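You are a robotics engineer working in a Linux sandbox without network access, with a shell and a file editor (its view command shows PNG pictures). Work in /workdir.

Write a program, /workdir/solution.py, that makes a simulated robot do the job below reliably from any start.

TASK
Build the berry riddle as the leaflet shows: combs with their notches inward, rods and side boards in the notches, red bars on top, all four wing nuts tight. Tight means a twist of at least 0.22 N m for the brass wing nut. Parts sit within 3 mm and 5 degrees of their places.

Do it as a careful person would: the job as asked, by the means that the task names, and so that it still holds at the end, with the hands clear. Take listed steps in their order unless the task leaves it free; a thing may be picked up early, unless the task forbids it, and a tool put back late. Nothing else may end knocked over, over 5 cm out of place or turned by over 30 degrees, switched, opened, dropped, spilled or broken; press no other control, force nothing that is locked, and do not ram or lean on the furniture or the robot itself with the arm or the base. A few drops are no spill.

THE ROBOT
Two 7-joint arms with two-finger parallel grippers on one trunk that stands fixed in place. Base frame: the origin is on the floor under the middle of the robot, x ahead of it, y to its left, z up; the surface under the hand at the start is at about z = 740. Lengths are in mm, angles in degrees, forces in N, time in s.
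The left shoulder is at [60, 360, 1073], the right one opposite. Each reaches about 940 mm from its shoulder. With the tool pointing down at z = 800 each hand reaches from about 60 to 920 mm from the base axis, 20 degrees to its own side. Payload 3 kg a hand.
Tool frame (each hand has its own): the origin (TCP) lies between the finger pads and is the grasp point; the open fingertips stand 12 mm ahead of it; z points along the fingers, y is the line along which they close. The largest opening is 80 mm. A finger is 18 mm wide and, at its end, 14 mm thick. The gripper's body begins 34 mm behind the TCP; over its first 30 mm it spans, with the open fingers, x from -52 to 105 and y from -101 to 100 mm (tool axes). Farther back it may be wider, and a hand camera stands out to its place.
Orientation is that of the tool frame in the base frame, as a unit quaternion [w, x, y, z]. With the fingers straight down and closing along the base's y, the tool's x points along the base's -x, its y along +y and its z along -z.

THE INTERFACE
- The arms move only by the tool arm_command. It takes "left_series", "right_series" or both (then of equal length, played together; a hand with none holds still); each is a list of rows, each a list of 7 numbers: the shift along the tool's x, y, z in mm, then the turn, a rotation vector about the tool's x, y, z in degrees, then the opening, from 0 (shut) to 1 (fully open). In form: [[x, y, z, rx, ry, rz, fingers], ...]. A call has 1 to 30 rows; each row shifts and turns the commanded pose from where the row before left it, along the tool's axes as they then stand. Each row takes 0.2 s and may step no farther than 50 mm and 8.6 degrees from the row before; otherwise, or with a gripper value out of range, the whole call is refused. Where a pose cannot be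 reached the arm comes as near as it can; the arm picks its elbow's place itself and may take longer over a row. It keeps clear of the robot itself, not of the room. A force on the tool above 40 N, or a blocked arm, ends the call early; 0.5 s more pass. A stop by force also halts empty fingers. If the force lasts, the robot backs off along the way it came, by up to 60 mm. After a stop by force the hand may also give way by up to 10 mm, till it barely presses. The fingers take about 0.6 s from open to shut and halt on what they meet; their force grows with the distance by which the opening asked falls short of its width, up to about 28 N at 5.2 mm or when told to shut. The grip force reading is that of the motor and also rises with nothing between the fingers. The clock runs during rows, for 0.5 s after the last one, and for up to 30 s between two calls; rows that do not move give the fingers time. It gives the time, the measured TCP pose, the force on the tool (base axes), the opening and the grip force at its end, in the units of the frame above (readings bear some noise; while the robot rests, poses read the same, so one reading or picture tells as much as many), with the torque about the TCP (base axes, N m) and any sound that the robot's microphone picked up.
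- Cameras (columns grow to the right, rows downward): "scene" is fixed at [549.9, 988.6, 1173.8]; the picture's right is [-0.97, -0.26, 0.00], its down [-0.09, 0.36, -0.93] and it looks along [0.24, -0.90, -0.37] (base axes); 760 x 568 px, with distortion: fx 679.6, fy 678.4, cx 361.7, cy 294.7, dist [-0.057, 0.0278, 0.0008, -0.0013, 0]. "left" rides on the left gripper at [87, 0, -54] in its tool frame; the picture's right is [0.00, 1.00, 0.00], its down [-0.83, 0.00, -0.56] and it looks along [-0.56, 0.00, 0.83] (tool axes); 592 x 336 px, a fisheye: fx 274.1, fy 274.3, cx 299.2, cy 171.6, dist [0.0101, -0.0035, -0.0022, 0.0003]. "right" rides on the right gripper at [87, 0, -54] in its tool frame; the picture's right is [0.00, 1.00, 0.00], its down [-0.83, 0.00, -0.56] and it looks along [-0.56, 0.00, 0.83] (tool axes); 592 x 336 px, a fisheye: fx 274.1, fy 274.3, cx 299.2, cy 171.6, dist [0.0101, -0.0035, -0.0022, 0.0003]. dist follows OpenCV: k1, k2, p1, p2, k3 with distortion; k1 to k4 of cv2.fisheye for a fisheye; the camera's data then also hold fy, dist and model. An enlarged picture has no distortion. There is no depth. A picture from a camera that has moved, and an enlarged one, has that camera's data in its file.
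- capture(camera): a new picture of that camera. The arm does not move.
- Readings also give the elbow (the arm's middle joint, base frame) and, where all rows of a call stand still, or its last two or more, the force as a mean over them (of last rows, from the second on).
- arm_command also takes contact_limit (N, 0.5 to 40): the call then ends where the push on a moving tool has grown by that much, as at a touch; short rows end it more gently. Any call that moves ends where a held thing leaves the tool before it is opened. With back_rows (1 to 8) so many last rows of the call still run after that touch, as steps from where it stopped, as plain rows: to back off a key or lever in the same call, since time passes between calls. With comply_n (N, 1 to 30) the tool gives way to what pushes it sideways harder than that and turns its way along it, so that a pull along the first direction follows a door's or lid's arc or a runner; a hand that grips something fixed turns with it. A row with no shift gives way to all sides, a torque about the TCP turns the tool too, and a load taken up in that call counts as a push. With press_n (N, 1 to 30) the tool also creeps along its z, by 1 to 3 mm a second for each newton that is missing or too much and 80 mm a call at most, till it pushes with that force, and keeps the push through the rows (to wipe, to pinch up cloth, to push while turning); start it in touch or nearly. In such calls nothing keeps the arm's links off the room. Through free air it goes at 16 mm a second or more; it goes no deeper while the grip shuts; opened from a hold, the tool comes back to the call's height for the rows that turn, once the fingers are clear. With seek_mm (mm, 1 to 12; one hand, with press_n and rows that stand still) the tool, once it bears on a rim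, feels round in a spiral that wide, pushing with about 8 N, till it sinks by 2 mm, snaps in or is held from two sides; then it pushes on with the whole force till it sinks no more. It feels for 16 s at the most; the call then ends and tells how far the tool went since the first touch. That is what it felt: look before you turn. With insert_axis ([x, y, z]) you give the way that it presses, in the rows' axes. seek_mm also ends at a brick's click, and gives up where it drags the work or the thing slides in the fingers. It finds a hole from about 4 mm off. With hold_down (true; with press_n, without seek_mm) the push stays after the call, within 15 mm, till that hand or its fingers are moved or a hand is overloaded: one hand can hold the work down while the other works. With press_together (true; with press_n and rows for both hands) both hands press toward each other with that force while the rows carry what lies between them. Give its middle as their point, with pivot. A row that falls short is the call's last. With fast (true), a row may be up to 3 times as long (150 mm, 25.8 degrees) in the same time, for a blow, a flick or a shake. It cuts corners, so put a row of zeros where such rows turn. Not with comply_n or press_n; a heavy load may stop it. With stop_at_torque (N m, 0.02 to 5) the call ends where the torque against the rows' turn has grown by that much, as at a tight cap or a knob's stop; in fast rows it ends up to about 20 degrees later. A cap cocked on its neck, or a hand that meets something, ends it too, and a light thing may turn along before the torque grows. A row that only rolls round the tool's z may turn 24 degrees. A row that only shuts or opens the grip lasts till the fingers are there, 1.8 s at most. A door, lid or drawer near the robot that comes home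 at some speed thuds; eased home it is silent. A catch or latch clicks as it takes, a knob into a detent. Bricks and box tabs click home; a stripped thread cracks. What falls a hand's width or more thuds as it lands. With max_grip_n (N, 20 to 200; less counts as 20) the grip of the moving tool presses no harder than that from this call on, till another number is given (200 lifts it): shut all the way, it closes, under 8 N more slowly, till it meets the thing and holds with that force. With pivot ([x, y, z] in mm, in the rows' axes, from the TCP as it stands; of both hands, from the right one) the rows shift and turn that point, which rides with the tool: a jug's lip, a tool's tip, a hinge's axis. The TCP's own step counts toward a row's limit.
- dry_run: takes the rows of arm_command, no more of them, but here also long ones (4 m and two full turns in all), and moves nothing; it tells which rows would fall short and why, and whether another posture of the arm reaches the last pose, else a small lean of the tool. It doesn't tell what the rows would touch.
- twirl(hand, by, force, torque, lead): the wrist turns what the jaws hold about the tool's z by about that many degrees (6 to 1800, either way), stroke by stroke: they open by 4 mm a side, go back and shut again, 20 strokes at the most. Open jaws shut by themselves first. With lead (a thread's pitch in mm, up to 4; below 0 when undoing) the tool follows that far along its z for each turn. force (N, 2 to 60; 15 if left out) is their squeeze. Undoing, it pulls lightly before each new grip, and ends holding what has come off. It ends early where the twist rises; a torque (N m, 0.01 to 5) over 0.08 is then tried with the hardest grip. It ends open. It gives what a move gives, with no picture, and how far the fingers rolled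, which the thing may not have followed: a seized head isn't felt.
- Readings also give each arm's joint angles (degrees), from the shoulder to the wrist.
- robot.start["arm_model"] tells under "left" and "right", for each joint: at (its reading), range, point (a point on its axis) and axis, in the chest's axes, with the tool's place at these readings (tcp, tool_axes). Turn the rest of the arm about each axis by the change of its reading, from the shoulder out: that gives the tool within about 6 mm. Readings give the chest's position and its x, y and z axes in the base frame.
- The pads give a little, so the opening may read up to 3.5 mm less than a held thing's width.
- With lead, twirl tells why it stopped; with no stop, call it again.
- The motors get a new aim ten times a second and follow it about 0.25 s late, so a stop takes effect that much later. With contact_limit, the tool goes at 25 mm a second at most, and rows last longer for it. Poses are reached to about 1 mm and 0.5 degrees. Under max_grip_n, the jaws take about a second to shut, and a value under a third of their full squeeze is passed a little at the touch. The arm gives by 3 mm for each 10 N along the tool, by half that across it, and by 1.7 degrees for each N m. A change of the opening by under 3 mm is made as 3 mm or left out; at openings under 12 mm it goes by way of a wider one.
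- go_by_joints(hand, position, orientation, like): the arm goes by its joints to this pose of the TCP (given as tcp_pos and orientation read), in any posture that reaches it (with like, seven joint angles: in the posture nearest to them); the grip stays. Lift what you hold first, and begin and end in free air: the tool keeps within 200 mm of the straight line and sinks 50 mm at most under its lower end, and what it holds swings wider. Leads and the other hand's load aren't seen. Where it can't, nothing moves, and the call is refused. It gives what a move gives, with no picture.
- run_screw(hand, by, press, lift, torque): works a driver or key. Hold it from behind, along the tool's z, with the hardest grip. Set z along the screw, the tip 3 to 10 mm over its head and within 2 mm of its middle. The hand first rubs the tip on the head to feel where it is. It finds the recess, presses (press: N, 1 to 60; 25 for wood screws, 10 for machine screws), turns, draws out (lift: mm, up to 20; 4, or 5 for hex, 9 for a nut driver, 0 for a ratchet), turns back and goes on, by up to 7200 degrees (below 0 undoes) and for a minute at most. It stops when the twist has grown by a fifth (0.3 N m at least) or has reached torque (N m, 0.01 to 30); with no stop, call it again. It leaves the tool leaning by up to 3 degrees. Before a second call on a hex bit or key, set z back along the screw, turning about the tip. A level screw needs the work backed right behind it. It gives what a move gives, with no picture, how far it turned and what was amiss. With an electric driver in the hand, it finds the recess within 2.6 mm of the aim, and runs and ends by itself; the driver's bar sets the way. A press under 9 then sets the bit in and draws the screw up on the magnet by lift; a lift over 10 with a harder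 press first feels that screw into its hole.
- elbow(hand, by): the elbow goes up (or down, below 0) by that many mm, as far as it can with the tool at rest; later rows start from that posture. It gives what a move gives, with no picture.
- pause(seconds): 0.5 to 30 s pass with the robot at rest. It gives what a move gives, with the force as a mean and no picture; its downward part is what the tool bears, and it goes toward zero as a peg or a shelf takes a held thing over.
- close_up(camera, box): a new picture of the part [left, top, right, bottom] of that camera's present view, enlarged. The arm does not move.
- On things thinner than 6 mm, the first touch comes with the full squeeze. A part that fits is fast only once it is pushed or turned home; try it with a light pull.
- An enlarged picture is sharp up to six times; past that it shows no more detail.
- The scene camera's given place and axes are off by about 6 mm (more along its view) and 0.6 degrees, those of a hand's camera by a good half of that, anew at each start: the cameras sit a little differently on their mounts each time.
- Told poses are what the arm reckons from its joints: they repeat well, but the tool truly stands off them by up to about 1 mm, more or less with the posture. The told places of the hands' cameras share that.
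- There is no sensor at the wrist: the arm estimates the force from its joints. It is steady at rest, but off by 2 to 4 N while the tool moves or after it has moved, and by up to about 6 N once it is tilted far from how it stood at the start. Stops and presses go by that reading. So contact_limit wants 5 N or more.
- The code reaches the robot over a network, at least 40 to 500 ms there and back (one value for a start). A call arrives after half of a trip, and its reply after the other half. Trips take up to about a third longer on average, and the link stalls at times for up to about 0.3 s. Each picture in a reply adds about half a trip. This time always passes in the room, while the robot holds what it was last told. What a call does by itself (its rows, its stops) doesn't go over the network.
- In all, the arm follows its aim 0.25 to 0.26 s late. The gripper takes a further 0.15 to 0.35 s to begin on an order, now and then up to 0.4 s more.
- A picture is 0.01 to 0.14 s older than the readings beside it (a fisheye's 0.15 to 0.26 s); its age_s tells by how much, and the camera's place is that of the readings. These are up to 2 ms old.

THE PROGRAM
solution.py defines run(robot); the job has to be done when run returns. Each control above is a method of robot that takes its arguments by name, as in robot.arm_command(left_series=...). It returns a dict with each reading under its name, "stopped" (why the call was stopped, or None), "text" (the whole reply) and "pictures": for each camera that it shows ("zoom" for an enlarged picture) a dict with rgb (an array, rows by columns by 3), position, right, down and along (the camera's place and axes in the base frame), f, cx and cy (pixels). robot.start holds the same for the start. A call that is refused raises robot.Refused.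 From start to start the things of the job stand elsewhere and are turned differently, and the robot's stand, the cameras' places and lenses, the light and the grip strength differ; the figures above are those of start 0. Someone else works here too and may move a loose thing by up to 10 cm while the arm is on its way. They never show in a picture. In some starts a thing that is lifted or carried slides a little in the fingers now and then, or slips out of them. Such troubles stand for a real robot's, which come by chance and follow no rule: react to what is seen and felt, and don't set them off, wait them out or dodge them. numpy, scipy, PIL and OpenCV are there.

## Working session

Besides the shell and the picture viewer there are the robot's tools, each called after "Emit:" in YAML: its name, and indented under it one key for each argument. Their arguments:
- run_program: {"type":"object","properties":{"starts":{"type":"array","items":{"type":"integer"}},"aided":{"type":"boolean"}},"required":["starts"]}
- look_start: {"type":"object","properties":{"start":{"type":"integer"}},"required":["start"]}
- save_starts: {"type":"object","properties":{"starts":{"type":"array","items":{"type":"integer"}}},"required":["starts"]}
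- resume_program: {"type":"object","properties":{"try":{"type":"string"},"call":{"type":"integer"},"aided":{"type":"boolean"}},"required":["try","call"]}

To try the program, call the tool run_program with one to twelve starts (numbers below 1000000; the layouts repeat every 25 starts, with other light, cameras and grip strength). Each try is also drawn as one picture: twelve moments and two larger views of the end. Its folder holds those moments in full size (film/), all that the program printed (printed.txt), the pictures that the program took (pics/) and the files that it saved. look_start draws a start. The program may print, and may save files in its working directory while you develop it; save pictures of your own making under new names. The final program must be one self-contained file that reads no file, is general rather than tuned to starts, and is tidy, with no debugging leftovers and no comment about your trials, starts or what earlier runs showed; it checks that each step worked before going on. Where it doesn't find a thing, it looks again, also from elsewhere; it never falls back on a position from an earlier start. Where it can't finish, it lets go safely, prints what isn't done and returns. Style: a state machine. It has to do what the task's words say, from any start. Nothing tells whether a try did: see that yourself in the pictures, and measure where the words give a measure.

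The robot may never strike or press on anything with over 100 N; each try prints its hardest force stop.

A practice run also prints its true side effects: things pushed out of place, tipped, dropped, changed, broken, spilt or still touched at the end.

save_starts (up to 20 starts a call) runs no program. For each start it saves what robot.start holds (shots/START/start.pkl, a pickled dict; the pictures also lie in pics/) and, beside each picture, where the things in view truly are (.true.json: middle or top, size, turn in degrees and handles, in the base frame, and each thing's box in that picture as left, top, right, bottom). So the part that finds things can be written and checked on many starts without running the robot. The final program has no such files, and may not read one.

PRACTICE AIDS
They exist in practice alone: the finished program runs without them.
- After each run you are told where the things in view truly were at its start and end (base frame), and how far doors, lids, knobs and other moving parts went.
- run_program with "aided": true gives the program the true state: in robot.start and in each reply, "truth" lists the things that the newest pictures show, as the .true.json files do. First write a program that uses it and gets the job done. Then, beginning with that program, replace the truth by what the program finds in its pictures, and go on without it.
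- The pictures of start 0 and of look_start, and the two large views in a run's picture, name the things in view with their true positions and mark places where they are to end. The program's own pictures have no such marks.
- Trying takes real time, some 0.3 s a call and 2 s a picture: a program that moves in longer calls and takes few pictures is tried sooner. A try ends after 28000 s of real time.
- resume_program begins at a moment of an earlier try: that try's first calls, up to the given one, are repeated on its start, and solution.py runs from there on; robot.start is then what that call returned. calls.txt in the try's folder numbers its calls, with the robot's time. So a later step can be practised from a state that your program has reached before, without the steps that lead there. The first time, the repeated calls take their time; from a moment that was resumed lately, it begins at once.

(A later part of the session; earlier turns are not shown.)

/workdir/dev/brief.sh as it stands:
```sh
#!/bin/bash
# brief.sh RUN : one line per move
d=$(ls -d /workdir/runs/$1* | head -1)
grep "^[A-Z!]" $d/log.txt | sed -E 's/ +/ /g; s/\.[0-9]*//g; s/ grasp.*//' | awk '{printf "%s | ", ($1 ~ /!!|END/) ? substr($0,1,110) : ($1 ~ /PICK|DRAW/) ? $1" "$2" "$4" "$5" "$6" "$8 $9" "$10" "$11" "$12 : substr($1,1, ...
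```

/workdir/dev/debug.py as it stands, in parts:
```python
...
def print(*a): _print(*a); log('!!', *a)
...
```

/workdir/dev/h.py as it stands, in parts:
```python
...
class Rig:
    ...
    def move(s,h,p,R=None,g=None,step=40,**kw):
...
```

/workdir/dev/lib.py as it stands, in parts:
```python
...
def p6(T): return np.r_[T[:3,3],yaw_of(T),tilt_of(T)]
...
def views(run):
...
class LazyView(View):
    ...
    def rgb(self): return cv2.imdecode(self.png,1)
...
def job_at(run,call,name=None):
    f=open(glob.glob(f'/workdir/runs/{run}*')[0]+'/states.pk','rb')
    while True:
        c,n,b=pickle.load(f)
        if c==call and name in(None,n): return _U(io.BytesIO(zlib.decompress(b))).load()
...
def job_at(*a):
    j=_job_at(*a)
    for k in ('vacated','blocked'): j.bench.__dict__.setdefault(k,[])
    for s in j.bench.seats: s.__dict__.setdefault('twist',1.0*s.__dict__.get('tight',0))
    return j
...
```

Emit:
run_program:
  starts: [135,136,137,138,139,140,141,142,143,144,145,146]

```text
start 135: the program ran to its end; ended at 1501 s after 763 calls; force stops 0; side effects: none; picture: runs/040_start135/film.png
truly, at the start (base frame, mm): riddle base middle [806.0, -11.0, 785.0], turned -94.0 degrees; birch rod middle [891.0, 463.0, 746.0], turned -21.0 degrees; birch rod middle [770.0, 388.0, 758.0], turned 0.0 degrees; birch rod middle [770.0, 347.0, 758.0], turned 0.0 degrees; birch rod middle [770.0, 304.0, 758.0], turned 0.0 degrees; birch rod middle [770.0, 263.0, 758.0], turned 0.0 degrees; birch rod middle [770.0, 222.0, 758.0], turned 0.0 degrees; birch rod middle [770.0, 183.0, 758.0], turned 0.0 degrees; notched comb middle [844.0, -194.0, 750.0], turned -86.0 degrees; side board middle [624.0, 36.0, 759.0], turned -92.0 degrees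; clamp bar middle [856.0, -291.0, 753.0], turned -91.0 degrees; notched comb middle [820.0, -241.0, 750.0], turned 90.0 degrees; side board middle [661.0, -37.0, 759.0], turned -86.0 degrees; clamp bar middle [839.0, -397.0, 753.0], turned -98.0 degrees; brass wing nut middle [620.0, -215.0, 750.0], turned -16.0 degrees; brass wing nut middle [708.0, -283.0, 750.0], turned 7.0 degrees
truly, at the end (base frame, mm): riddle base middle [681.0, -1.0, 785.0], turned -91.0 degrees; birch rod middle [646.0, -1.0, 786.0], turned -91.0 degrees; birch rod middle [731.0, -2.0, 786.0], turned -91.0 degrees; birch rod middle [697.0, -1.0, 786.0], turned -91.0 degrees; birch rod middle [663.0, -1.0, 786.0], turned -91.0 degrees; birch rod middle [629.0, -1.0, 786.0], turned -91.0 degrees; birch rod middle [714.0, -2.0, 786.0], turned -91.0 degrees; birch rod middle [680.0, -1.0, 786.0], turned -91.0 degrees; notched comb middle [678.0, -120.0, 782.0], turned -91.0 degrees; side board middle [614.0, 0.0, 799.0], turned -91.0 degrees; clamp bar middle [682.0, 117.0, 805.0], turned -91.0 degrees; notched comb middle [682.0, 118.0, 782.0], turned 89.0 degrees; side board middle [746.0, -3.0, 799.0], turned -91.0 degrees; clamp bar middle [678.0, -120.0, 805.0], turned -91.0 degrees; brass wing nut middle [766.0, 115.0, 828.0], turned -159.0 degrees; brass wing nut middle [600.0, 118.0, 828.0], turned -35.0 degrees
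A nut is tight, at 0.77 N m.
A nut is tight, at 0.59 N m.
A nut is tight, at 0.38 N m.
A nut is tight, at 0.76 N m.

start 136: the program ran to its end; ended at 1865 s after 810 calls; force stops 0; side effects: none; picture: runs/040_start136/film.png
truly, at the start (base frame, mm): riddle base middle [830.0, 19.0, 785.0], turned -87.0 degrees; birch rod middle [841.0, 477.0, 746.0], turned 24.0 degrees; birch rod middle [770.0, 388.0, 758.0], turned 0.0 degrees; birch rod middle [770.0, 347.0, 758.0], turned 0.0 degrees; birch rod middle [770.0, 304.0, 758.0], turned 0.0 degrees; birch rod middle [770.0, 263.0, 758.0], turned 0.0 degrees; birch rod middle [770.0, 222.0, 758.0], turned 0.0 degrees; birch rod middle [770.0, 183.0, 758.0], turned 0.0 degrees; notched comb middle [832.0, -189.0, 750.0], turned -82.0 degrees; side board middle [642.0, 26.0, 759.0], turned -86.0 degrees; clamp bar middle [811.0, -291.0, 753.0], turned -86.0 degrees; notched comb middle [820.0, -241.0, 750.0], turned 90.0 degrees; side board middle [695.0, -52.0, 759.0], turned -83.0 degrees; clamp bar middle [820.0, -371.0, 753.0], turned -72.0 degrees; brass wing nut middle [673.0, -225.0, 750.0], turned 18.0 degrees; brass wing nut middle [617.0, -165.0, 750.0], turned 30.0 degrees
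truly, at the end (base frame, mm): riddle base middle [683.0, 2.0, 785.0], turned -91.0 degrees; birch rod middle [716.0, 2.0, 786.0], turned -90.0 degrees; birch rod middle [733.0, 2.0, 786.0], turned -90.0 degrees; birch rod middle [699.0, 3.0, 786.0], turned -90.0 degrees; birch rod middle [664.0, 3.0, 786.0], turned -90.0 degrees; birch rod middle [631.0, 3.0, 786.0], turned -90.0 degrees; birch rod middle [682.0, 2.0, 786.0], turned -90.0 degrees; birch rod middle [648.0, 2.0, 786.0], turned -90.0 degrees; notched comb middle [681.0, -117.0, 782.0], turned -91.0 degrees; side board middle [616.0, 4.0, 799.0], turned -90.0 degrees; clamp bar middle [681.0, -117.0, 805.0], turned -91.0 degrees; notched comb middle [683.0, 121.0, 782.0], turned 89.0 degrees; side board middle [747.0, 3.0, 799.0], turned -90.0 degrees; clamp bar middle [683.0, 121.0, 805.0], turned -91.0 degrees; brass wing nut middle [767.0, 119.0, 828.0], turned -95.0 degrees; brass wing nut middle [601.0, 121.0, 828.0], turned 43.0 degrees
A nut is tight, at 0.48 N m.
A nut is tight, at 0.58 N m.
A nut is tight, at 0.37 N m.
A nut is tight, at 0.65 N m.

start 137: the program ran to its end; ended at 1517 s after 771 calls; force stops 0; side effects: none; picture: runs/040_start137/film.png
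truly, at the start (base frame, mm): riddle base middle [809.0, -10.0, 785.0], turned -90.0 degrees; birch rod middle [821.0, 431.0, 756.0], turned -6.0 degrees; birch rod middle [770.0, 388.0, 758.0], turned 0.0 degrees; birch rod middle [770.0, 347.0, 758.0], turned 0.0 degrees; birch rod middle [770.0, 304.0, 758.0], turned 0.0 degrees; birch rod middle [770.0, 263.0, 758.0], turned 0.0 degrees; birch rod middle [770.0, 222.0, 758.0], turned 0.0 degrees; birch rod middle [770.0, 183.0, 758.0], turned 0.0 degrees; notched comb middle [798.0, -188.0, 750.0], turned -87.0 degrees; side board middle [620.0, 0.0, 759.0], turned -83.0 degrees; clamp bar middle [806.0, -294.0, 753.0], turned -87.0 degrees; notched comb middle [816.0, -242.0, 750.0], turned 91.0 degrees; side board middle [671.0, -42.0, 759.0], turned -88.0 degrees; clamp bar middle [861.0, -399.0, 753.0], turned -92.0 degrees; brass wing nut middle [611.0, -188.0, 750.0], turned -5.0 degrees; brass wing nut middle [640.0, -224.0, 750.0], turned -11.0 degrees
truly, at the end (base frame, mm): riddle base middle [680.0, -2.0, 785.0], turned -90.0 degrees; birch rod middle [713.0, -3.0, 786.0], turned -90.0 degrees; birch rod middle [730.0, -2.0, 786.0], turned -90.0 degrees; birch rod middle [697.0, -2.0, 786.0], turned -90.0 degrees; birch rod middle [662.0, -3.0, 786.0], turned -90.0 degrees; birch rod middle [628.0, -2.0, 786.0], turned -90.0 degrees; birch rod middle [679.0, -3.0, 786.0], turned -90.0 degrees; birch rod middle [646.0, -3.0, 786.0], turned -90.0 degrees; notched comb middle [680.0, -121.0, 782.0], turned -90.0 degrees; side board middle [745.0, -2.0, 799.0], turned -90.0 degrees; clamp bar middle [680.0, -121.0, 805.0], turned -90.0 degrees; notched comb middle [680.0, 117.0, 782.0], turned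 90.0 degrees; side board middle [613.0, -2.0, 799.0], turned -90.0 degrees; clamp bar middle [680.0, 116.0, 805.0], turned -90.0 degrees; brass wing nut middle [764.0, 115.0, 828.0], turned 54.0 degrees; brass wing nut middle [763.0, -121.0, 828.0], turned -106.0 degrees
A nut is tight, at 0.42 N m.
A nut is tight, at 0.52 N m.
A nut is tight, at 0.35 N m.
A nut is tight, at 0.43 N m.

start 138: the program ran to its end; ended at 1749 s after 813 calls; force stops 0; side effects: none; picture: runs/040_start138/film.png
truly, at the start (base frame, mm): riddle base middle [863.0, -18.0, 785.0], turned -87.0 degrees; birch rod middle [774.0, 472.0, 746.0], turned 3.0 degrees; birch rod middle [762.0, 387.0, 758.0], turned 0.0 degrees; birch rod middle [770.0, 347.0, 758.0], turned 0.0 degrees; birch rod middle [770.0, 304.0, 758.0], turned 0.0 degrees; birch rod middle [770.0, 263.0, 758.0], turned 0.0 degrees; birch rod middle [770.0, 222.0, 758.0], turned 0.0 degrees; birch rod middle [839.0, 148.0, 746.0], turned -3.0 degrees; notched comb middle [839.0, -195.0, 750.0], turned -89.0 degrees; side board middle [617.0, 37.0, 759.0], turned -79.0 degrees; clamp bar middle [841.0, -289.0, 753.0], turned -87.0 degrees; notched comb middle [832.0, -238.0, 750.0], turned 90.0 degrees; side board middle [706.0, -15.0, 759.0], turned -98.0 degrees; clamp bar middle [804.0, -368.0, 753.0], turned -106.0 degrees; brass wing nut middle [628.0, -139.0, 750.0], turned 0.0 degrees; brass wing nut middle [698.0, -181.0, 750.0], turned 10.0 degrees
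truly, at the end (base frame, mm): riddle base middle [679.0, -2.0, 785.0], turned -90.0 degrees; birch rod middle [730.0, -3.0, 786.0], turned -90.0 degrees; birch rod middle [696.0, -1.0, 786.0], turned -90.0 degrees; birch rod middle [662.0, -2.0, 786.0], turned -90.0 degrees; birch rod middle [628.0, -1.0, 786.0], turned -90.0 degrees; birch rod middle [713.0, -2.0, 786.0], turned -90.0 degrees; birch rod middle [678.0, -2.0, 786.0], turned -90.0 degrees; birch rod middle [645.0, -1.0, 786.0], turned -90.0 degrees; notched comb middle [678.0, -121.0, 782.0], turned -90.0 degrees; side board middle [745.0, -3.0, 799.0], turned -90.0 degrees; clamp bar middle [679.0, 116.0, 805.0], turned -90.0 degrees; notched comb middle [679.0, 117.0, 782.0], turned 90.0 degrees; side board middle [613.0, -1.0, 799.0], turned -90.0 degrees; clamp bar middle [678.0, -121.0, 805.0], turned -90.0 degrees; brass wing nut middle [595.0, -120.0, 828.0], turned -8.0 degrees; brass wing nut middle [763.0, 115.0, 828.0], turned 49.0 degrees
A nut is tight, at 0.45 N m.
A nut is tight, at 0.53 N m.
A nut is tight, at 0.38 N m.
A nut is tight, at 0.44 N m.

start 139: the program ran to its end; ended at 2065 s after 997 calls; force stops 0; side effects: riddle nut0 on the floor; picture: runs/040_start139/film.png
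truly, at the start (base frame, mm): riddle base middle [845.0, -7.0, 785.0], turned -100.0 degrees; birch rod middle [783.0, 467.0, 746.0], turned -5.0 degrees; birch rod middle [770.0, 388.0, 758.0], turned 0.0 degrees; birch rod middle [770.0, 347.0, 758.0], turned 0.0 degrees; birch rod middle [770.0, 304.0, 758.0], turned 0.0 degrees; birch rod middle [770.0, 263.0, 758.0], turned 0.0 degrees; birch rod middle [770.0, 222.0, 758.0], turned 0.0 degrees; birch rod middle [770.0, 183.0, 758.0], turned 0.0 degrees; notched comb middle [798.0, -190.0, 750.0], turned -85.0 degrees; side board middle [613.0, -56.0, 759.0], turned -88.0 degrees; clamp bar middle [815.0, -295.0, 753.0], turned -84.0 degrees; notched comb middle [820.0, -241.0, 750.0], turned 90.0 degrees; side board middle [667.0, -48.0, 759.0], turned -95.0 degrees; clamp bar middle [832.0, -380.0, 753.0], turned -72.0 degrees; brass wing nut middle [647.0, -218.0, 750.0], turned -10.0 degrees; brass wing nut middle [621.0, -279.0, 750.0], turned -12.0 degrees
truly, at the end (base frame, mm): riddle base middle [682.0, 0.0, 785.0], turned -90.0 degrees; birch rod middle [734.0, 0.0, 786.0], turned -90.0 degrees; birch rod middle [700.0, 0.0, 786.0], turned -90.0 degrees; birch rod middle [666.0, 0.0, 786.0], turned -90.0 degrees; birch rod middle [632.0, 0.0, 786.0], turned -90.0 degrees; birch rod middle [717.0, -1.0, 786.0], turned -90.0 degrees; birch rod middle [683.0, 0.0, 786.0], turned -90.0 degrees; birch rod middle [649.0, 0.0, 786.0], turned -90.0 degrees; notched comb middle [682.0, -118.0, 782.0], turned -90.0 degrees; side board middle [749.0, -1.0, 799.0], turned -90.0 degrees; clamp bar middle [682.0, -118.0, 805.0], turned -90.0 degrees; notched comb middle [684.0, 119.0, 782.0], turned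 90.0 degrees; side board middle [617.0, 0.0, 799.0], turned -90.0 degrees; clamp bar middle [683.0, 119.0, 805.0], turned -90.0 degrees; brass wing nut middle [25.0, -507.0, 8.0], turned 120.0 degrees; brass wing nut middle [598.0, -117.0, 828.0], turned -58.0 degrees
ENTER: the bar does not go into its seat
APPROACH: the part has slipped out of the right hand
PARK: the part has slipped out of the right hand
no way is found to fetch the next part
no way is found to fetch the next part
no way is found to fetch the next part
A nut is tight, at 0.56 N m.
A nut is tight, at 0.63 N m.
Not done: a nut is not in its place.
A nut is tight, at 0.56 N m.

start 140: the program ran to its end; ended at 1464 s after 780 calls; force stops 0; side effects: none; picture: runs/040_start140/film.png
truly, at the start (base frame, mm): riddle base middle [811.0, -24.0, 785.0], turned -92.0 degrees; birch rod middle [724.0, 467.0, 746.0], turned 14.0 degrees; birch rod middle [770.0, 388.0, 758.0], turned 0.0 degrees; birch rod middle [770.0, 347.0, 758.0], turned 0.0 degrees; birch rod middle [770.0, 304.0, 758.0], turned 0.0 degrees; birch rod middle [770.0, 263.0, 758.0], turned 0.0 degrees; birch rod middle [770.0, 222.0, 758.0], turned 0.0 degrees; birch rod middle [770.0, 183.0, 758.0], turned 0.0 degrees; notched comb middle [820.0, -185.0, 750.0], turned -90.0 degrees; side board middle [652.0, 1.0, 759.0], turned -89.0 degrees; clamp bar middle [815.0, -287.0, 753.0], turned -88.0 degrees; notched comb middle [809.0, -231.0, 750.0], turned 89.0 degrees; side board middle [680.0, -28.0, 759.0], turned -89.0 degrees; clamp bar middle [818.0, -383.0, 753.0], turned -64.0 degrees; brass wing nut middle [620.0, -158.0, 750.0], turned 18.0 degrees; brass wing nut middle [667.0, -275.0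, 750.0], turned 5.0 degrees
truly, at the end (base frame, mm): riddle base middle [682.0, -1.0, 785.0], turned -91.0 degrees; birch rod middle [717.0, -1.0, 786.0], turned 89.0 degrees; birch rod middle [734.0, -1.0, 786.0], turned -91.0 degrees; birch rod middle [700.0, -1.0, 786.0], turned -91.0 degrees; birch rod middle [666.0, -1.0, 786.0], turned -91.0 degrees; birch rod middle [632.0, -1.0, 786.0], turned -91.0 degrees; birch rod middle [684.0, -1.0, 786.0], turned -91.0 degrees; birch rod middle [649.0, -1.0, 786.0], turned -91.0 degrees; notched comb middle [682.0, -120.0, 782.0], turned -91.0 degrees; side board middle [749.0, -3.0, 799.0], turned -90.0 degrees; clamp bar middle [681.0, -120.0, 805.0], turned -91.0 degrees; notched comb middle [684.0, 118.0, 782.0], turned 89.0 degrees; side board middle [617.0, 0.0, 799.0], turned -90.0 degrees; clamp bar middle [684.0, 118.0, 805.0], turned -91.0 degrees; brass wing nut middle [767.0, 116.0, 828.0], turned 32.0 degrees; brass wing nut middle [764.0, -120.0, 828.0], turned -13.0 degrees
A nut is tight, at 0.46 N m.
A nut is tight, at 0.54 N m.
A nut is tight, at 0.71 N m.
A nut is tight, at 0.63 N m.

start 141: the program ran to its end; ended at 1634 s after 770 calls; force stops 0; side effects: none; picture: runs/040_start141/film.png
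truly, at the start (base frame, mm): riddle base middle [812.0, 3.0, 785.0], turned -90.0 degrees; birch rod middle [785.0, 475.0, 746.0], turned 6.0 degrees; birch rod middle [770.0, 388.0, 758.0], turned 0.0 degrees; birch rod middle [770.0, 347.0, 758.0], turned 0.0 degrees; birch rod middle [770.0, 304.0, 758.0], turned 0.0 degrees; birch rod middle [770.0, 263.0, 758.0], turned 0.0 degrees; birch rod middle [770.0, 222.0, 758.0], turned 0.0 degrees; birch rod middle [770.0, 183.0, 758.0], turned 0.0 degrees; notched comb middle [809.0, -175.0, 750.0], turned -79.0 degrees; side board middle [591.0, -46.0, 759.0], turned -90.0 degrees; clamp bar middle [842.0, -311.0, 753.0], turned -89.0 degrees; notched comb middle [797.0, -249.0, 750.0], turned 80.0 degrees; side board middle [660.0, 18.0, 759.0], turned -100.0 degrees; clamp bar middle [799.0, -359.0, 753.0], turned -87.0 degrees; brass wing nut middle [672.0, -183.0, 750.0], turned 12.0 degrees; brass wing nut middle [617.0, -234.0, 750.0], turned -21.0 degrees
truly, at the end (base frame, mm): riddle base middle [678.0, 0.0, 785.0], turned -89.0 degrees; birch rod middle [694.0, 0.0, 786.0], turned -89.0 degrees; birch rod middle [728.0, 0.0, 786.0], turned -90.0 degrees; birch rod middle [661.0, -1.0, 786.0], turned -89.0 degrees; birch rod middle [627.0, -1.0, 786.0], turned -89.0 degrees; birch rod middle [711.0, 1.0, 786.0], turned -89.0 degrees; birch rod middle [643.0, -1.0, 786.0], turned 91.0 degrees; birch rod middle [677.0, -1.0, 786.0], turned 90.0 degrees; notched comb middle [678.0, -119.0, 782.0], turned -89.0 degrees; side board middle [611.0, -2.0, 799.0], turned -90.0 degrees; clamp bar middle [676.0, 119.0, 805.0], turned -89.0 degrees; notched comb middle [676.0, 119.0, 782.0], turned 91.0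 degrees; side board middle [743.0, -1.0, 799.0], turned -90.0 degrees; clamp bar middle [679.0, -119.0, 805.0], turned -89.0 degrees; brass wing nut middle [760.0, 119.0, 828.0], turned -21.0 degrees; brass wing nut middle [762.0, -117.0, 828.0], turned -115.0 degrees
A nut is tight, at 0.52 N m.
A nut is tight, at 0.63 N m.
A nut is tight, at 0.66 N m.
A nut is tight, at 0.53 N m.

start 142: the program ran to its end; ended at 1466 s after 792 calls; force stops 0; side effects: none; picture: runs/040_start142/film.png
truly, at the start (base frame, mm): riddle base middle [809.0, -3.0, 785.0], turned -84.0 degrees; birch rod middle [886.0, 466.0, 746.0], turned -12.0 degrees; birch rod middle [770.0, 388.0, 758.0], turned 0.0 degrees; birch rod middle [770.0, 347.0, 758.0], turned 0.0 degrees; birch rod middle [774.0, 305.0, 758.0], turned 1.0 degrees; birch rod middle [770.0, 263.0, 758.0], turned 0.0 degrees; birch rod middle [770.0, 222.0, 758.0], turned 0.0 degrees; birch rod middle [770.0, 183.0, 758.0], turned 0.0 degrees; notched comb middle [842.0, -197.0, 750.0], turned -89.0 degrees; side board middle [635.0, -19.0, 759.0], turned -88.0 degrees; clamp bar middle [862.0, -291.0, 753.0], turned -86.0 degrees; notched comb middle [820.0, -241.0, 750.0], turned 90.0 degrees; side board middle [670.0, 13.0, 759.0], turned -93.0 degrees; clamp bar middle [853.0, -394.0, 753.0], turned -76.0 degrees; brass wing nut middle [666.0, -208.0, 750.0], turned -13.0 degrees; brass wing nut middle [722.0, -343.0, 750.0], turned 20.0 degrees
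truly, at the end (base frame, mm): riddle base middle [683.0, -1.0, 785.0], turned -91.0 degrees; birch rod middle [648.0, -2.0, 786.0], turned -91.0 degrees; birch rod middle [733.0, -2.0, 786.0], turned -91.0 degrees; birch rod middle [699.0, -2.0, 786.0], turned -91.0 degrees; birch rod middle [665.0, -2.0, 786.0], turned -91.0 degrees; birch rod middle [631.0, -2.0, 786.0], turned -91.0 degrees; birch rod middle [716.0, -3.0, 786.0], turned -91.0 degrees; birch rod middle [682.0, -3.0, 786.0], turned -91.0 degrees; notched comb middle [681.0, -120.0, 782.0], turned -91.0 degrees; side board middle [748.0, -3.0, 799.0], turned -91.0 degrees; clamp bar middle [685.0, 117.0, 805.0], turned -91.0 degrees; notched comb middle [684.0, 117.0, 782.0], turned 89.0 degrees; side board middle [617.0, -1.0, 799.0], turned -91.0 degrees; clamp bar middle [682.0, -120.0, 805.0], turned -91.0 degrees; brass wing nut middle [767.0, 116.0, 828.0], turned -162.0 degrees; brass wing nut middle [601.0, 118.0, 828.0], turned 16.0 degrees
PICK: the comb lies otherwise than it seemed to
A nut is tight, at 0.58 N m.
A nut is tight, at 0.58 N m.
A nut is tight, at 0.37 N m.
A nut is tight, at 0.52 N m.

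start 143: the program ran to its end; ended at 1958 s after 832 calls; force stops 0; side effects: none; picture: runs/040_start143/film.png
truly, at the start (base frame, mm): riddle base middle [849.0, 1.0, 785.0], turned -83.0 degrees; birch rod middle [802.0, 479.0, 746.0], turned 4.0 degrees; birch rod middle [770.0, 388.0, 758.0], turned 0.0 degrees; birch rod middle [770.0, 347.0, 758.0], turned 0.0 degrees; birch rod middle [770.0, 304.0, 758.0], turned 0.0 degrees; birch rod middle [770.0, 263.0, 758.0], turned 0.0 degrees; birch rod middle [785.0, 223.0, 758.0], turned 0.0 degrees; birch rod middle [770.0, 183.0, 758.0], turned 0.0 degrees; notched comb middle [796.0, -176.0, 750.0], turned -90.0 degrees; side board middle [620.0, 22.0, 759.0], turned -81.0 degrees; clamp bar middle [844.0, -312.0, 753.0], turned -90.0 degrees; notched comb middle [881.0, -262.0, 750.0], turned 84.0 degrees; side board middle [674.0, 20.0, 759.0], turned -93.0 degrees; clamp bar middle [827.0, -375.0, 753.0], turned -86.0 degrees; brass wing nut middle [730.0, -237.0, 750.0], turned -28.0 degrees; brass wing nut middle [643.0, -257.0, 750.0], turned -14.0 degrees
truly, at the end (base frame, mm): riddle base middle [682.0, -3.0, 785.0], turned -90.0 degrees; birch rod middle [664.0, -3.0, 786.0], turned -90.0 degrees; birch rod middle [732.0, -3.0, 786.0], turned -90.0 degrees; birch rod middle [698.0, -3.0, 786.0], turned -90.0 degrees; birch rod middle [631.0, -3.0, 786.0], turned -90.0 degrees; birch rod middle [715.0, -3.0, 786.0], turned -90.0 degrees; birch rod middle [682.0, -2.0, 786.0], turned 90.0 degrees; birch rod middle [647.0, -3.0, 786.0], turned -90.0 degrees; notched comb middle [682.0, -122.0, 782.0], turned -90.0 degrees; side board middle [616.0, -2.0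, 799.0], turned -90.0 degrees; clamp bar middle [681.0, 116.0, 805.0], turned -90.0 degrees; notched comb middle [681.0, 116.0, 782.0], turned 90.0 degrees; side board middle [747.0, -3.0, 799.0], turned -90.0 degrees; clamp bar middle [683.0, -121.0, 805.0], turned -90.0 degrees; brass wing nut middle [766.0, 115.0, 828.0], turned 13.0 degrees; brass wing nut middle [765.0, -121.0, 828.0], turned -51.0 degrees
AIM: the right hand was stopped: it did not get where it was sent
CHECK: a board does not lie home
A nut is tight, at 0.59 N m.
A nut is tight, at 0.43 N m.
A nut is tight, at 0.62 N m.
A nut is tight, at 0.55 N m.

start 144: the program ran to its end; ended at 1766 s after 810 calls; force stops 0; side effects: none; picture: runs/040_start144/film.png
truly, at the start (base frame, mm): riddle base middle [841.0, -4.0, 785.0], turned -85.0 degrees; birch rod middle [780.0, 480.0, 746.0], turned 0.0 degrees; birch rod middle [770.0, 388.0, 758.0], turned 0.0 degrees; birch rod middle [770.0, 347.0, 758.0], turned 0.0 degrees; birch rod middle [770.0, 304.0, 758.0], turned 0.0 degrees; birch rod middle [770.0, 263.0, 758.0], turned 0.0 degrees; birch rod middle [770.0, 222.0, 758.0], turned 0.0 degrees; birch rod middle [762.0, 182.0, 758.0], turned 0.0 degrees; notched comb middle [811.0, -193.0, 750.0], turned -85.0 degrees; side board middle [618.0, 16.0, 759.0], turned -85.0 degrees; clamp bar middle [816.0, -286.0, 753.0], turned -93.0 degrees; notched comb middle [820.0, -241.0, 750.0], turned 90.0 degrees; side board middle [668.0, -4.0, 759.0], turned -90.0 degrees; clamp bar middle [934.0, -359.0, 753.0], turned -98.0 degrees; brass wing nut middle [624.0, -220.0, 750.0], turned -35.0 degrees; brass wing nut middle [634.0, -278.0, 750.0], turned -3.0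 degrees
truly, at the end (base frame, mm): riddle base middle [682.0, -1.0, 785.0], turned -90.0 degrees; birch rod middle [732.0, -2.0, 786.0], turned -90.0 degrees; birch rod middle [698.0, -2.0, 786.0], turned -91.0 degrees; birch rod middle [664.0, -2.0, 786.0], turned -90.0 degrees; birch rod middle [630.0, 0.0, 786.0], turned -91.0 degrees; birch rod middle [715.0, -2.0, 786.0], turned -90.0 degrees; birch rod middle [647.0, -1.0, 786.0], turned -90.0 degrees; birch rod middle [681.0, -2.0, 786.0], turned -90.0 degrees; notched comb middle [680.0, -120.0, 782.0], turned -90.0 degrees; side board middle [616.0, -1.0, 799.0], turned -90.0 degrees; clamp bar middle [682.0, -120.0, 805.0], turned -90.0 degrees; notched comb middle [682.0, 117.0, 782.0], turned 89.0 degrees; side board middle [748.0, -2.0, 799.0], turned -90.0 degrees; clamp bar middle [683.0, 118.0, 805.0], turned -91.0 degrees; brass wing nut middle [765.0, 117.0, 828.0], turned -28.0 degrees; brass wing nut middle [599.0, 118.0, 828.0], turned -8.0 degrees
PICK: the board lies otherwise than it seemed to
PICK: the board lies otherwise than it seemed to
A nut is tight, at 0.40 N m.
A nut is tight, at 0.40 N m.
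A nut is tight, at 0.59 N m.
A nut is tight, at 0.58 N m.

start 145: the program ran to its end; ended at 1799 s after 956 calls; force stops 0; side effects: none; picture: runs/040_start145/film.png
truly, at the start (base frame, mm): riddle base middle [825.0, -9.0, 785.0], turned -81.0 degrees; birch rod middle [710.0, 468.0, 746.0], turned 22.0 degrees; birch rod middle [770.0, 388.0, 758.0], turned 0.0 degrees; birch rod middle [770.0, 347.0, 758.0], turned 0.0 degrees; birch rod middle [770.0, 304.0, 758.0], turned 0.0 degrees; birch rod middle [770.0, 263.0, 758.0], turned 0.0 degrees; birch rod middle [770.0, 222.0, 758.0], turned 0.0 degrees; birch rod middle [770.0, 183.0, 758.0], turned 0.0 degrees; notched comb middle [824.0, -187.0, 750.0], turned -93.0 degrees; side board middle [644.0, -19.0, 759.0], turned -86.0 degrees; clamp bar middle [822.0, -298.0, 753.0], turned -95.0 degrees; notched comb middle [806.0, -233.0, 750.0], turned 92.0 degrees; side board middle [678.0, -30.0, 759.0], turned -90.0 degrees; clamp bar middle [829.0, -398.0, 753.0], turned -98.0 degrees; brass wing nut middle [643.0, -192.0, 750.0], turned 6.0 degrees; brass wing nut middle [649.0, -237.0, 750.0], turned -21.0 degrees
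truly, at the end (base frame, mm): riddle base middle [679.0, 2.0, 785.0], turned -91.0 degrees; birch rod middle [714.0, 2.0, 786.0], turned 90.0 degrees; birch rod middle [730.0, 2.0, 786.0], turned -91.0 degrees; birch rod middle [697.0, 2.0, 786.0], turned -90.0 degrees; birch rod middle [662.0, 2.0, 786.0], turned -91.0 degrees; birch rod middle [629.0, 3.0, 786.0], turned -91.0 degrees; birch rod middle [680.0, 2.0, 786.0], turned -90.0 degrees; birch rod middle [646.0, 2.0, 786.0], turned -91.0 degrees; notched comb middle [678.0, -117.0, 782.0], turned -91.0 degrees; side board middle [746.0, 1.0, 799.0], turned -90.0 degrees; clamp bar middle [677.0, -117.0, 805.0], turned -91.0 degrees; notched comb middle [681.0, 121.0, 782.0], turned 89.0 degrees; side board middle [614.0, 3.0, 799.0], turned -91.0 degrees; clamp bar middle [681.0, 121.0, 805.0], turned -91.0 degrees; brass wing nut middle [763.0, 119.0, 828.0], turned -160.0 degrees; brass wing nut middle [760.0, -117.0, 828.0], turned -45.0 degrees
PICK: the board lies otherwise than it seemed to
APPROACH: the part has slipped out of the left hand
PICK: the bar is not where it was
A nut is tight, at 0.35 N m.
A nut is tight, at 0.36 N m.
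A nut is tight, at 0.36 N m.
A nut is tight, at 0.79 N m.

start 146: the program ran to its end; ended at 1407 s after 796 calls; force stops 0; side effects: none; picture: runs/040_start146/film.png
truly, at the start (base frame, mm): riddle base middle [864.0, 12.0, 785.0], turned -100.0 degrees; birch rod middle [771.0, 477.0, 746.0], turned 2.0 degrees; birch rod middle [770.0, 388.0, 758.0], turned 0.0 degrees; birch rod middle [770.0, 347.0, 758.0], turned 0.0 degrees; birch rod middle [770.0, 304.0, 758.0], turned 0.0 degrees; birch rod middle [770.0, 263.0, 758.0], turned 0.0 degrees; birch rod middle [770.0, 222.0, 758.0], turned 0.0 degrees; birch rod middle [770.0, 183.0, 758.0], turned 0.0 degrees; notched comb middle [808.0, -185.0, 750.0], turned -88.0 degrees; side board middle [650.0, -49.0, 759.0], turned -88.0 degrees; clamp bar middle [846.0, -295.0, 753.0], turned -93.0 degrees; notched comb middle [836.0, -235.0, 750.0], turned 94.0 degrees; side board middle [704.0, -5.0, 759.0], turned -83.0 degrees; clamp bar middle [828.0, -397.0, 753.0], turned -72.0 degrees; brass wing nut middle [627.0, -203.0, 750.0], turned -23.0 degrees; brass wing nut middle [683.0, -241.0, 750.0], turned -21.0 degrees
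truly, at the end (base frame, mm): riddle base middle [681.0, 0.0, 785.0], turned -91.0 degrees; birch rod middle [731.0, 0.0, 786.0], turned -90.0 degrees; birch rod middle [697.0, -1.0, 786.0], turned -90.0 degrees; birch rod middle [663.0, -1.0, 786.0], turned -90.0 degrees; birch rod middle [629.0, -1.0, 786.0], turned -90.0 degrees; birch rod middle [714.0, -1.0, 786.0], turned -90.0 degrees; birch rod middle [680.0, -1.0, 786.0], turned -90.0 degrees; birch rod middle [647.0, -1.0, 786.0], turned -90.0 degrees; notched comb middle [680.0, -119.0, 782.0], turned -91.0 degrees; side board middle [746.0, -2.0, 799.0], turned -90.0 degrees; clamp bar middle [679.0, -119.0, 805.0], turned -91.0 degrees; notched comb middle [681.0, 118.0, 782.0], turned 90.0 degrees; side board middle [614.0, 0.0, 799.0], turned -90.0 degrees; clamp bar middle [681.0, 118.0, 805.0], turned -90.0 degrees; brass wing nut middle [765.0, 117.0, 828.0], turned -172.0 degrees; brass wing nut middle [763.0, -119.0, 828.0], turned -56.0 degrees
A nut is tight, at 0.57 N m.
A nut is tight, at 0.63 N m.
A nut is tight, at 0.63 N m.
A nut is tight, at 0.59 N m.
```

```bash
cd /workdir; dev/brief.sh 040_start139 | tail -22 | cut -c1-330; grep -n -B16 -A6 "PARK: the part has slipped" runs/040_start139/log.txt | cut -c1-260; sed -n '/def travel/,/def sink/p' src/50_arm.py; grep -n "TRAVEL_Z =" src/*.py
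```

```text
PICK c90 r422 right comb [820 -241 740 179 | APPc100 | AIMc102 | ENTc105 | SEAc107 | CHEc112 | CHOc116 | 
PICK c116 r478 right comb [797 -190 740 4 | APPc126 | AIMc128 | ENTc131 | APPc134 | AIMc136 | ENTc140 | AIMc143 | ENTc146 | AIMc149 | ENTc152 | SEAc154 | CHEc159 | CHOc163 | 
PICK c163 r565 left rod [783465 746 175 0 | APPc174 | AIMc176 | ENTc179 | SEAc181 | CHEc184 | CHOc188 | 
PICK c188 r604 left rod [770387 758 -0 0 | APPc198 | AIMc200 | ENTc203 | SEAc205 | CHEc208 | CHOc212 | 
PICK c212 r640 left rod [770346 758 -0 0 | APPc222 | AIMc224 | ENTc228 | SEAc230 | CHEc233 | CHOc237 | 
PICK c237 r676 left rod [770303 758 -0 0 | APPc247 | AIMc249 | ENTc253 | SEAc255 | CHEc258 | CHOc262 | 
PICK c262 r709 left rod [770262 758 179 0 | APPc272 | AIMc274 | ENTc277 | SEAc279 | CHEc281 | CHOc285 | 
PICK c285 r740 left rod [770221 758 -0 0 | APPc295 | AIMc297 | ENTc300 | SEAc302 | CHEc304 | CHOc308 | 
PICK c308 r774 left rod [769182 758 -0 0 | APPc318 | AIMc320 | ENTc323 | SEAc325 | CHEc327 | CHOc331 | 
PICK c331 r806 left board [609296 739 89 0 | APPc341 | AIMc343 | ENTc346 | SEAc348 | CHEc351 | CHOc355 | 
PICK c355 r839 right board [740 -461 740 0 | APPc366 | AIMc368 | ENTc372 | SEAc374 | CHEc377 | CHOc381 | 
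PICK c381 r874 right bar [816 -294 740 6 | APPc391 | AIMc393 | ENTc397 | APPc400 | AIMc402 | ENTc405 | AIMc408 | ENTc411 | AIMc414 | ENTc417 | APPc420 | AIMc422 | ENTc425 | AIMc428 | ENTc431 | AIMc434 | ENTc437 | !! ENTER: the bar does not go into its seat | RECc440 | PARc440 | RECc446 | CHEc447 | SURc451 | CHOc460 | 
PICK c460 r989 right bar [816 -294 740 6 | APPc471 | AIMc473 | ENTc477 | APPc480 | AIMc482 | ENTc485 | SEAc490 | CHEc493 | CHOc497 | 
PICK c497 r1043 right bar [834 -380 740 18 | APPc507 | AIMc509 | ENTc513 | SEAc518 | CHEc521 | CHOc525 | 
PICK c525 r1085 right nut [681 -335 740 33 | APPc535 | !! APPROACH: the part has slipped out of the right hand | RECc536 | CHEc536 | SURc540 | CHOc549 | 
PICK c549 r1120 right nut [624 -341 740 175 | APPc560 | AIMc562 | ENTc565 | SEAc567 | TIGc568 | CHOc623 | 
PICK c623 r1299 right nut [621 -280 740 168 | APPc634 | AIMc636 | ENTc640 | SEAc642 | TIGc643 | CHOc697 | 
PICK c697 r1471 right nut [676 -244 740 6 | APPc708 | AIMc710 | ENTc714 | APPc717 | AIMc719 | ENTc722 | SEAc724 | TIGc725 | CHOc774 | 
PICK c774 r1685 right nut [646 -218 740 -8 | PARc785 | !! PARK: the part has slipped out of the right hand | RECc786 | CHEc786 | SURc790 | SEAc799 | SURc807 | SEAc816 | SEAc825 | SEAc833 | SEAc841 | SEAc850 | SEAc859 | CHOc868 | 
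!! no way is found to fetch the next part | RECc868 | CHEc868 | SURc872 | SEAc881 | SEAc889 | SEAc897 | SEAc905 | SEAc914 | SEAc923 | CHOc932 | 
!! no way is found to fetch the next part | RECc932 | CHEc932 | SURc936 | SEAc945 | SEAc953 | SEAc961 | SEAc969 | SEAc978 | SEAc987 | CHOc996 | 
!! no way is found to fetch the next part | FINc996 | !! A nut is tight, at 0 N m | !! A nut is tight, at 0 N m | !! Not done: a nut is not in its place | !! A nut is tight, at 0 N m | END c997 t2065 r2306 {'left': array([ 0, -2, 0, 0, -0, 0]), 'right': array([-2, 0, -1, 0, 0 , -0])} | 
889-    fit v211 nut s0.88 n116 [ 1.08  1.5  -0.89  0.44 -0.02 -0.71]
890-    refine v211 nut s0.79 n101 [-0.17 -0.69 -0.    0.    0.    0.03]
891-    fit v212 nut s0.62 n116 [ 0.2   1.13 -0.4  -0.19  0.08  0.26]
892-    refine v212 nut s0.62 n114 [-0.09 -0.44 -0.   -0.    0.    0.28]
893-    fit v212 nut s0.63 n117 [ 0.26  1.4  -0.63 -0.11  0.07  0.2 ]
894-    refine v212 nut s0.62 n115 [-0.14 -0.71 -0.   -0.    0.    0.33]
895-    align [-0.44 -0.23  0.26  0.25  0.06  0.07] -> [-0.44 -0.23  0.26  0.25  0.06  0.07] 0
896-    sink 38.8 [0.12 0.4  0.54 0.27 0.02 0.12] F [0.4 2.1 1.5]
897-    shut 35.8 -> 34.2
898-    fit v213 nut s0.62 n97 [ 0.3  -0.37  0.72 -0.62 -0.93  0.61]
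899-    fit v213 nut s0.25 n37 [ -0.03   1.05   2.73 -11.35   0.89  -2.42]
900-    fit v213 nut s0.12 n20 [ -0.42  -2.09  -2.8    4.28   0.77 -14.91]
901-    fit v213 nut s0.11 n19 [ -0.17   0.24   1.66   2.83   0.04 -17.55]
902-    fit v213 nut s0.59 n93 [ 0.32 -0.28  0.67 -0.54 -0.95  1.29]
903-PARK c785 t1473 r1698
904-    stop c786 stopped in row 15 (right hand): the held thing left the tool; the commanded pose is now the measured one
905:!! PARK: the part has slipped out of the right hand
906-RECOVER c786 t1477 r1701
907-CHECK c786 t1477 r1701
908-    fit v214 riddle s0.78 n1385 [ 0.02 -1.42  0.38  0.2   0.06 -0.15]
909-    refine v214 riddle s0.76 n1367 [-0.04 -0.34  0.03  0.    0.   -0.  ]
910-    fit v214 nut s0.21 n23 [ 0.07  0.08 -3.09 -0.    0.   -2.25]
911-    fit v214 nut s0.26 n26 [-0.07  0.14 -4.03 -0.   -0.   -5.46]
    def travel(self, goal, gap=None, rest=3, tolerance=8):
        if gap is not None and self.aim[2, 3] < TRAVEL_Z - 1:
            self.travel(self.route(goal)[0], rest=0, tolerance=20)
        stopped = self.go(*self.route(goal), gap=gap, rest=rest)
        if stopped == OUT_OF_REACH:
            stopped = self.go(*self.route(goal), rest=rest)
        if stopped != OUT_OF_REACH or distance(self.pose, goal) > tolerance:
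            self.demand(stopped)
        miss = difference(self.aim, self.pose)   # after a stop, the robot's aim is known only roughly
        if rest and np.linalg.norm(miss[3:]) > 1.5:
            self.aim = self.pose
        elif rest and np.linalg.norm(miss[:3]) > 1.2:
            self.aim = frame(self.pose[:3, 3], self.aim[:3, :3])

    def wound_up(self):
        """In the course of many moves, the joints that turn along the arm may near their ends."""
        return np.abs(self.reading("joint angles"))[[0, 2, 4]].max() > 100

    def unwind(self):
        self.travel(self.home, tolerance=150)
        x, y, z, w = Rotation.from_matrix(self.home[:3, :3]).as_quat()
        with contextlib.suppress(self.robot.Refused):
            self.readings.update(self.robot.go_by_joints(hand=self.name, position=self.home[:3, 3].tolist(),
                                                         orientation=[float(part) for part in (w, x, y, z)], like=EASY_POSTURE))
            self.aim = self.home if distance(self.pose, self.home) < 3 else self.pose

    def demand(self, stopped):
        if stopped:
            raise Setback(f"the {self.name} hand was stopped: {stopped}")

    def align(self, goal, tolerance, arm_length=0.0):
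        """Brings the tool to a pose more closely than one move does; it shakes off friction by a hop."""
        for gain in (0.8, 0.6, 0.5, 0.4, 0.4, 0.3, 0.3, 0.3):
            miss, turn = goal[:3, 3] - self.pose[:3, 3], wrap(heading(goal) - heading(self.pose))
            if max(abs(miss @ goal[:3, 1]) + arm_length * abs(math.radians(turn)), 0.6 * np.linalg.norm(miss[:2])) < tolerance:
                break
            aim = frame(self.aim[:3, 3] + gain * miss, rotation(gain * turn * Z) @ self.aim[:3, :3])
            self.demand(self.play(self.path(self.aim, [raised(aim, 3)], 9) + self.path(raised(aim, 3), [aim], 1.6) + [STILL] * 3))

    def sink(self, by, stride, limit):
src/50_arm.py:7:TRAVEL_Z = TABLE_Z + 145   # a carried part clears the studs
```

```bash
cd /workdir && grep -n "^PICK c774" runs/040_start139/log.txt | cut -c1-260; sed -n '/def route/,/def travel/p' src/50_arm.py; sed -n '/def go(/,/def route/p' src/50_arm.py;  sed -n '/def path/,/def go(/p' src/50_arm.py | head -40; cat > /tmp/e.py <<'EOF'
from lib import *
j=job_at('040_start139',786,'RECOVER'); print('hand at',p6(j.arm.pose),'goal',p6(j.move.goal),'from',p6(j.origin)); print(j.move.grip)
V=views('040_start139')
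cv2.imwrite('/tmp/a.png',np.hstack([cv2.resize(V[n].rgb[:,:,::-1],(400,400)) for n in (211,212,213,214)]))
EOF
./py /tmp/e.py; grep -h "has slipped" runs/0[3-4]*/printed.txt | sort | uniq -c
```

```text
888:PICK c774 t1450 r1685 right nut at [ 646.73 -218.97  740.     -8.86    0.  ] to [ 620.  200.  740. -120.    0.] grasp [ 2.95  0.   19.02] gap 47.80000000234248 short 0 roll 0
    def route(self, goal):
        """Up, across, and down to the goal."""
        height = max(TRAVEL_Z, min(self.aim[2, 3], goal[2, 3]))
        leave, reach = (at_height(pose, max(height, pose[2, 3])) for pose in (self.aim, goal))
        far = abs(leave[1, 3] - reach[1, 3]) > 60 or abs(wrap(heading(leave) - heading(reach))) > 20
        return [leave, *(self.crossing(leave, reach) if far else []), reach, goal]

    def travel(self, goal, gap=None, rest=3, tolerance=8):
    def go(self, *goals, gap=None, stride=45.0, rest=3, **options):
        if gap is not None:
            self.opening = gap / FULL_GAP
        return self.play(self.path(self.aim, goals, stride) + [STILL] * rest, **options)

    def crossing(self, leave, reach):
        """The corners of a way on the robot's side of the leaflet, along which the arm can make the turn."""
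        ends = [shift(x=min(0, TRAVEL_X - pose[0, 3])) @ pose for pose in (leave, reach)]
        ways = ([self.nearer(pose, by) for pose in ends] for by in range(0, 200, 25))
        return next((way for way in ways if min(map(self.slack, self.poses(way[0], way[1:], 45)), default=9) > 3), ends)

    def route(self, goal):
    def path(self, start, goals, stride):
        poses = [start, *self.poses(start, goals, stride)]
        return [difference(before, after) for before, after in zip(poses, poses[1:])]

    def play(self, steps, **options):
        """Runs steps given in the tool's axes, and tells why they were stopped, if they were.

        The robot takes rows to a tenth of a millimetre, so each row makes up for the rounding of the last.
        """
        exact = self.aim
        for first in range(0, len(steps), 30):
            rows, aim = [], self.aim
            for step in steps[first:first + 30]:
                exact = exact @ offset(step)
                row = difference(aim, exact).round(1)
                aim = aim @ offset(row)
                rows.append([*map(float, row), self.opening])
            reply = self.robot.arm_command(**{f"{self.name}_series": rows}, **options)
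            self.readings.update(reply)
            stopped = reply["stopped"] or (OUT_OF_REACH if distance(aim, self.pose) > 6 else None)
            self.aim = self.pose if stopped else aim
            if self.gap < self.least_gap:
                self.least_gap = 0.0
                raise Setback(f"the part has slipped out of the {self.name} hand")
            if stopped:
                return stopped
        return None

    def go(self, *goals, gap=None, stride=45.0, rest=3, **options):
hand at [619.9  193.2  885.8  138.92 165.06] goal [ 620.  200.  740. -120.    0.] from [ 647.98 -217.65  740.     -9.      0.  ]
Grip(width=35.8, heights=(18,), offsets=(0,), pitches=(0, -15, 25, 44), turns=(90, 77, 103), cost=25, rolls=(0,), pivot=0.0)
      3 AIM: the part has slipped out of the left hand
      6 AIM: the part has slipped out of the right hand
     26 APPROACH: the part has slipped out of the left hand
     32 APPROACH: the part has slipped out of the right hand
      1 HAND_OVER: the part has slipped out of the left hand
      3 PARK: the part has slipped out of the left hand
     10 PARK: the part has slipped out of the right hand
     29 PICK: the part has slipped out of the left hand
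     21 PICK: the part has slipped out of the right hand
```

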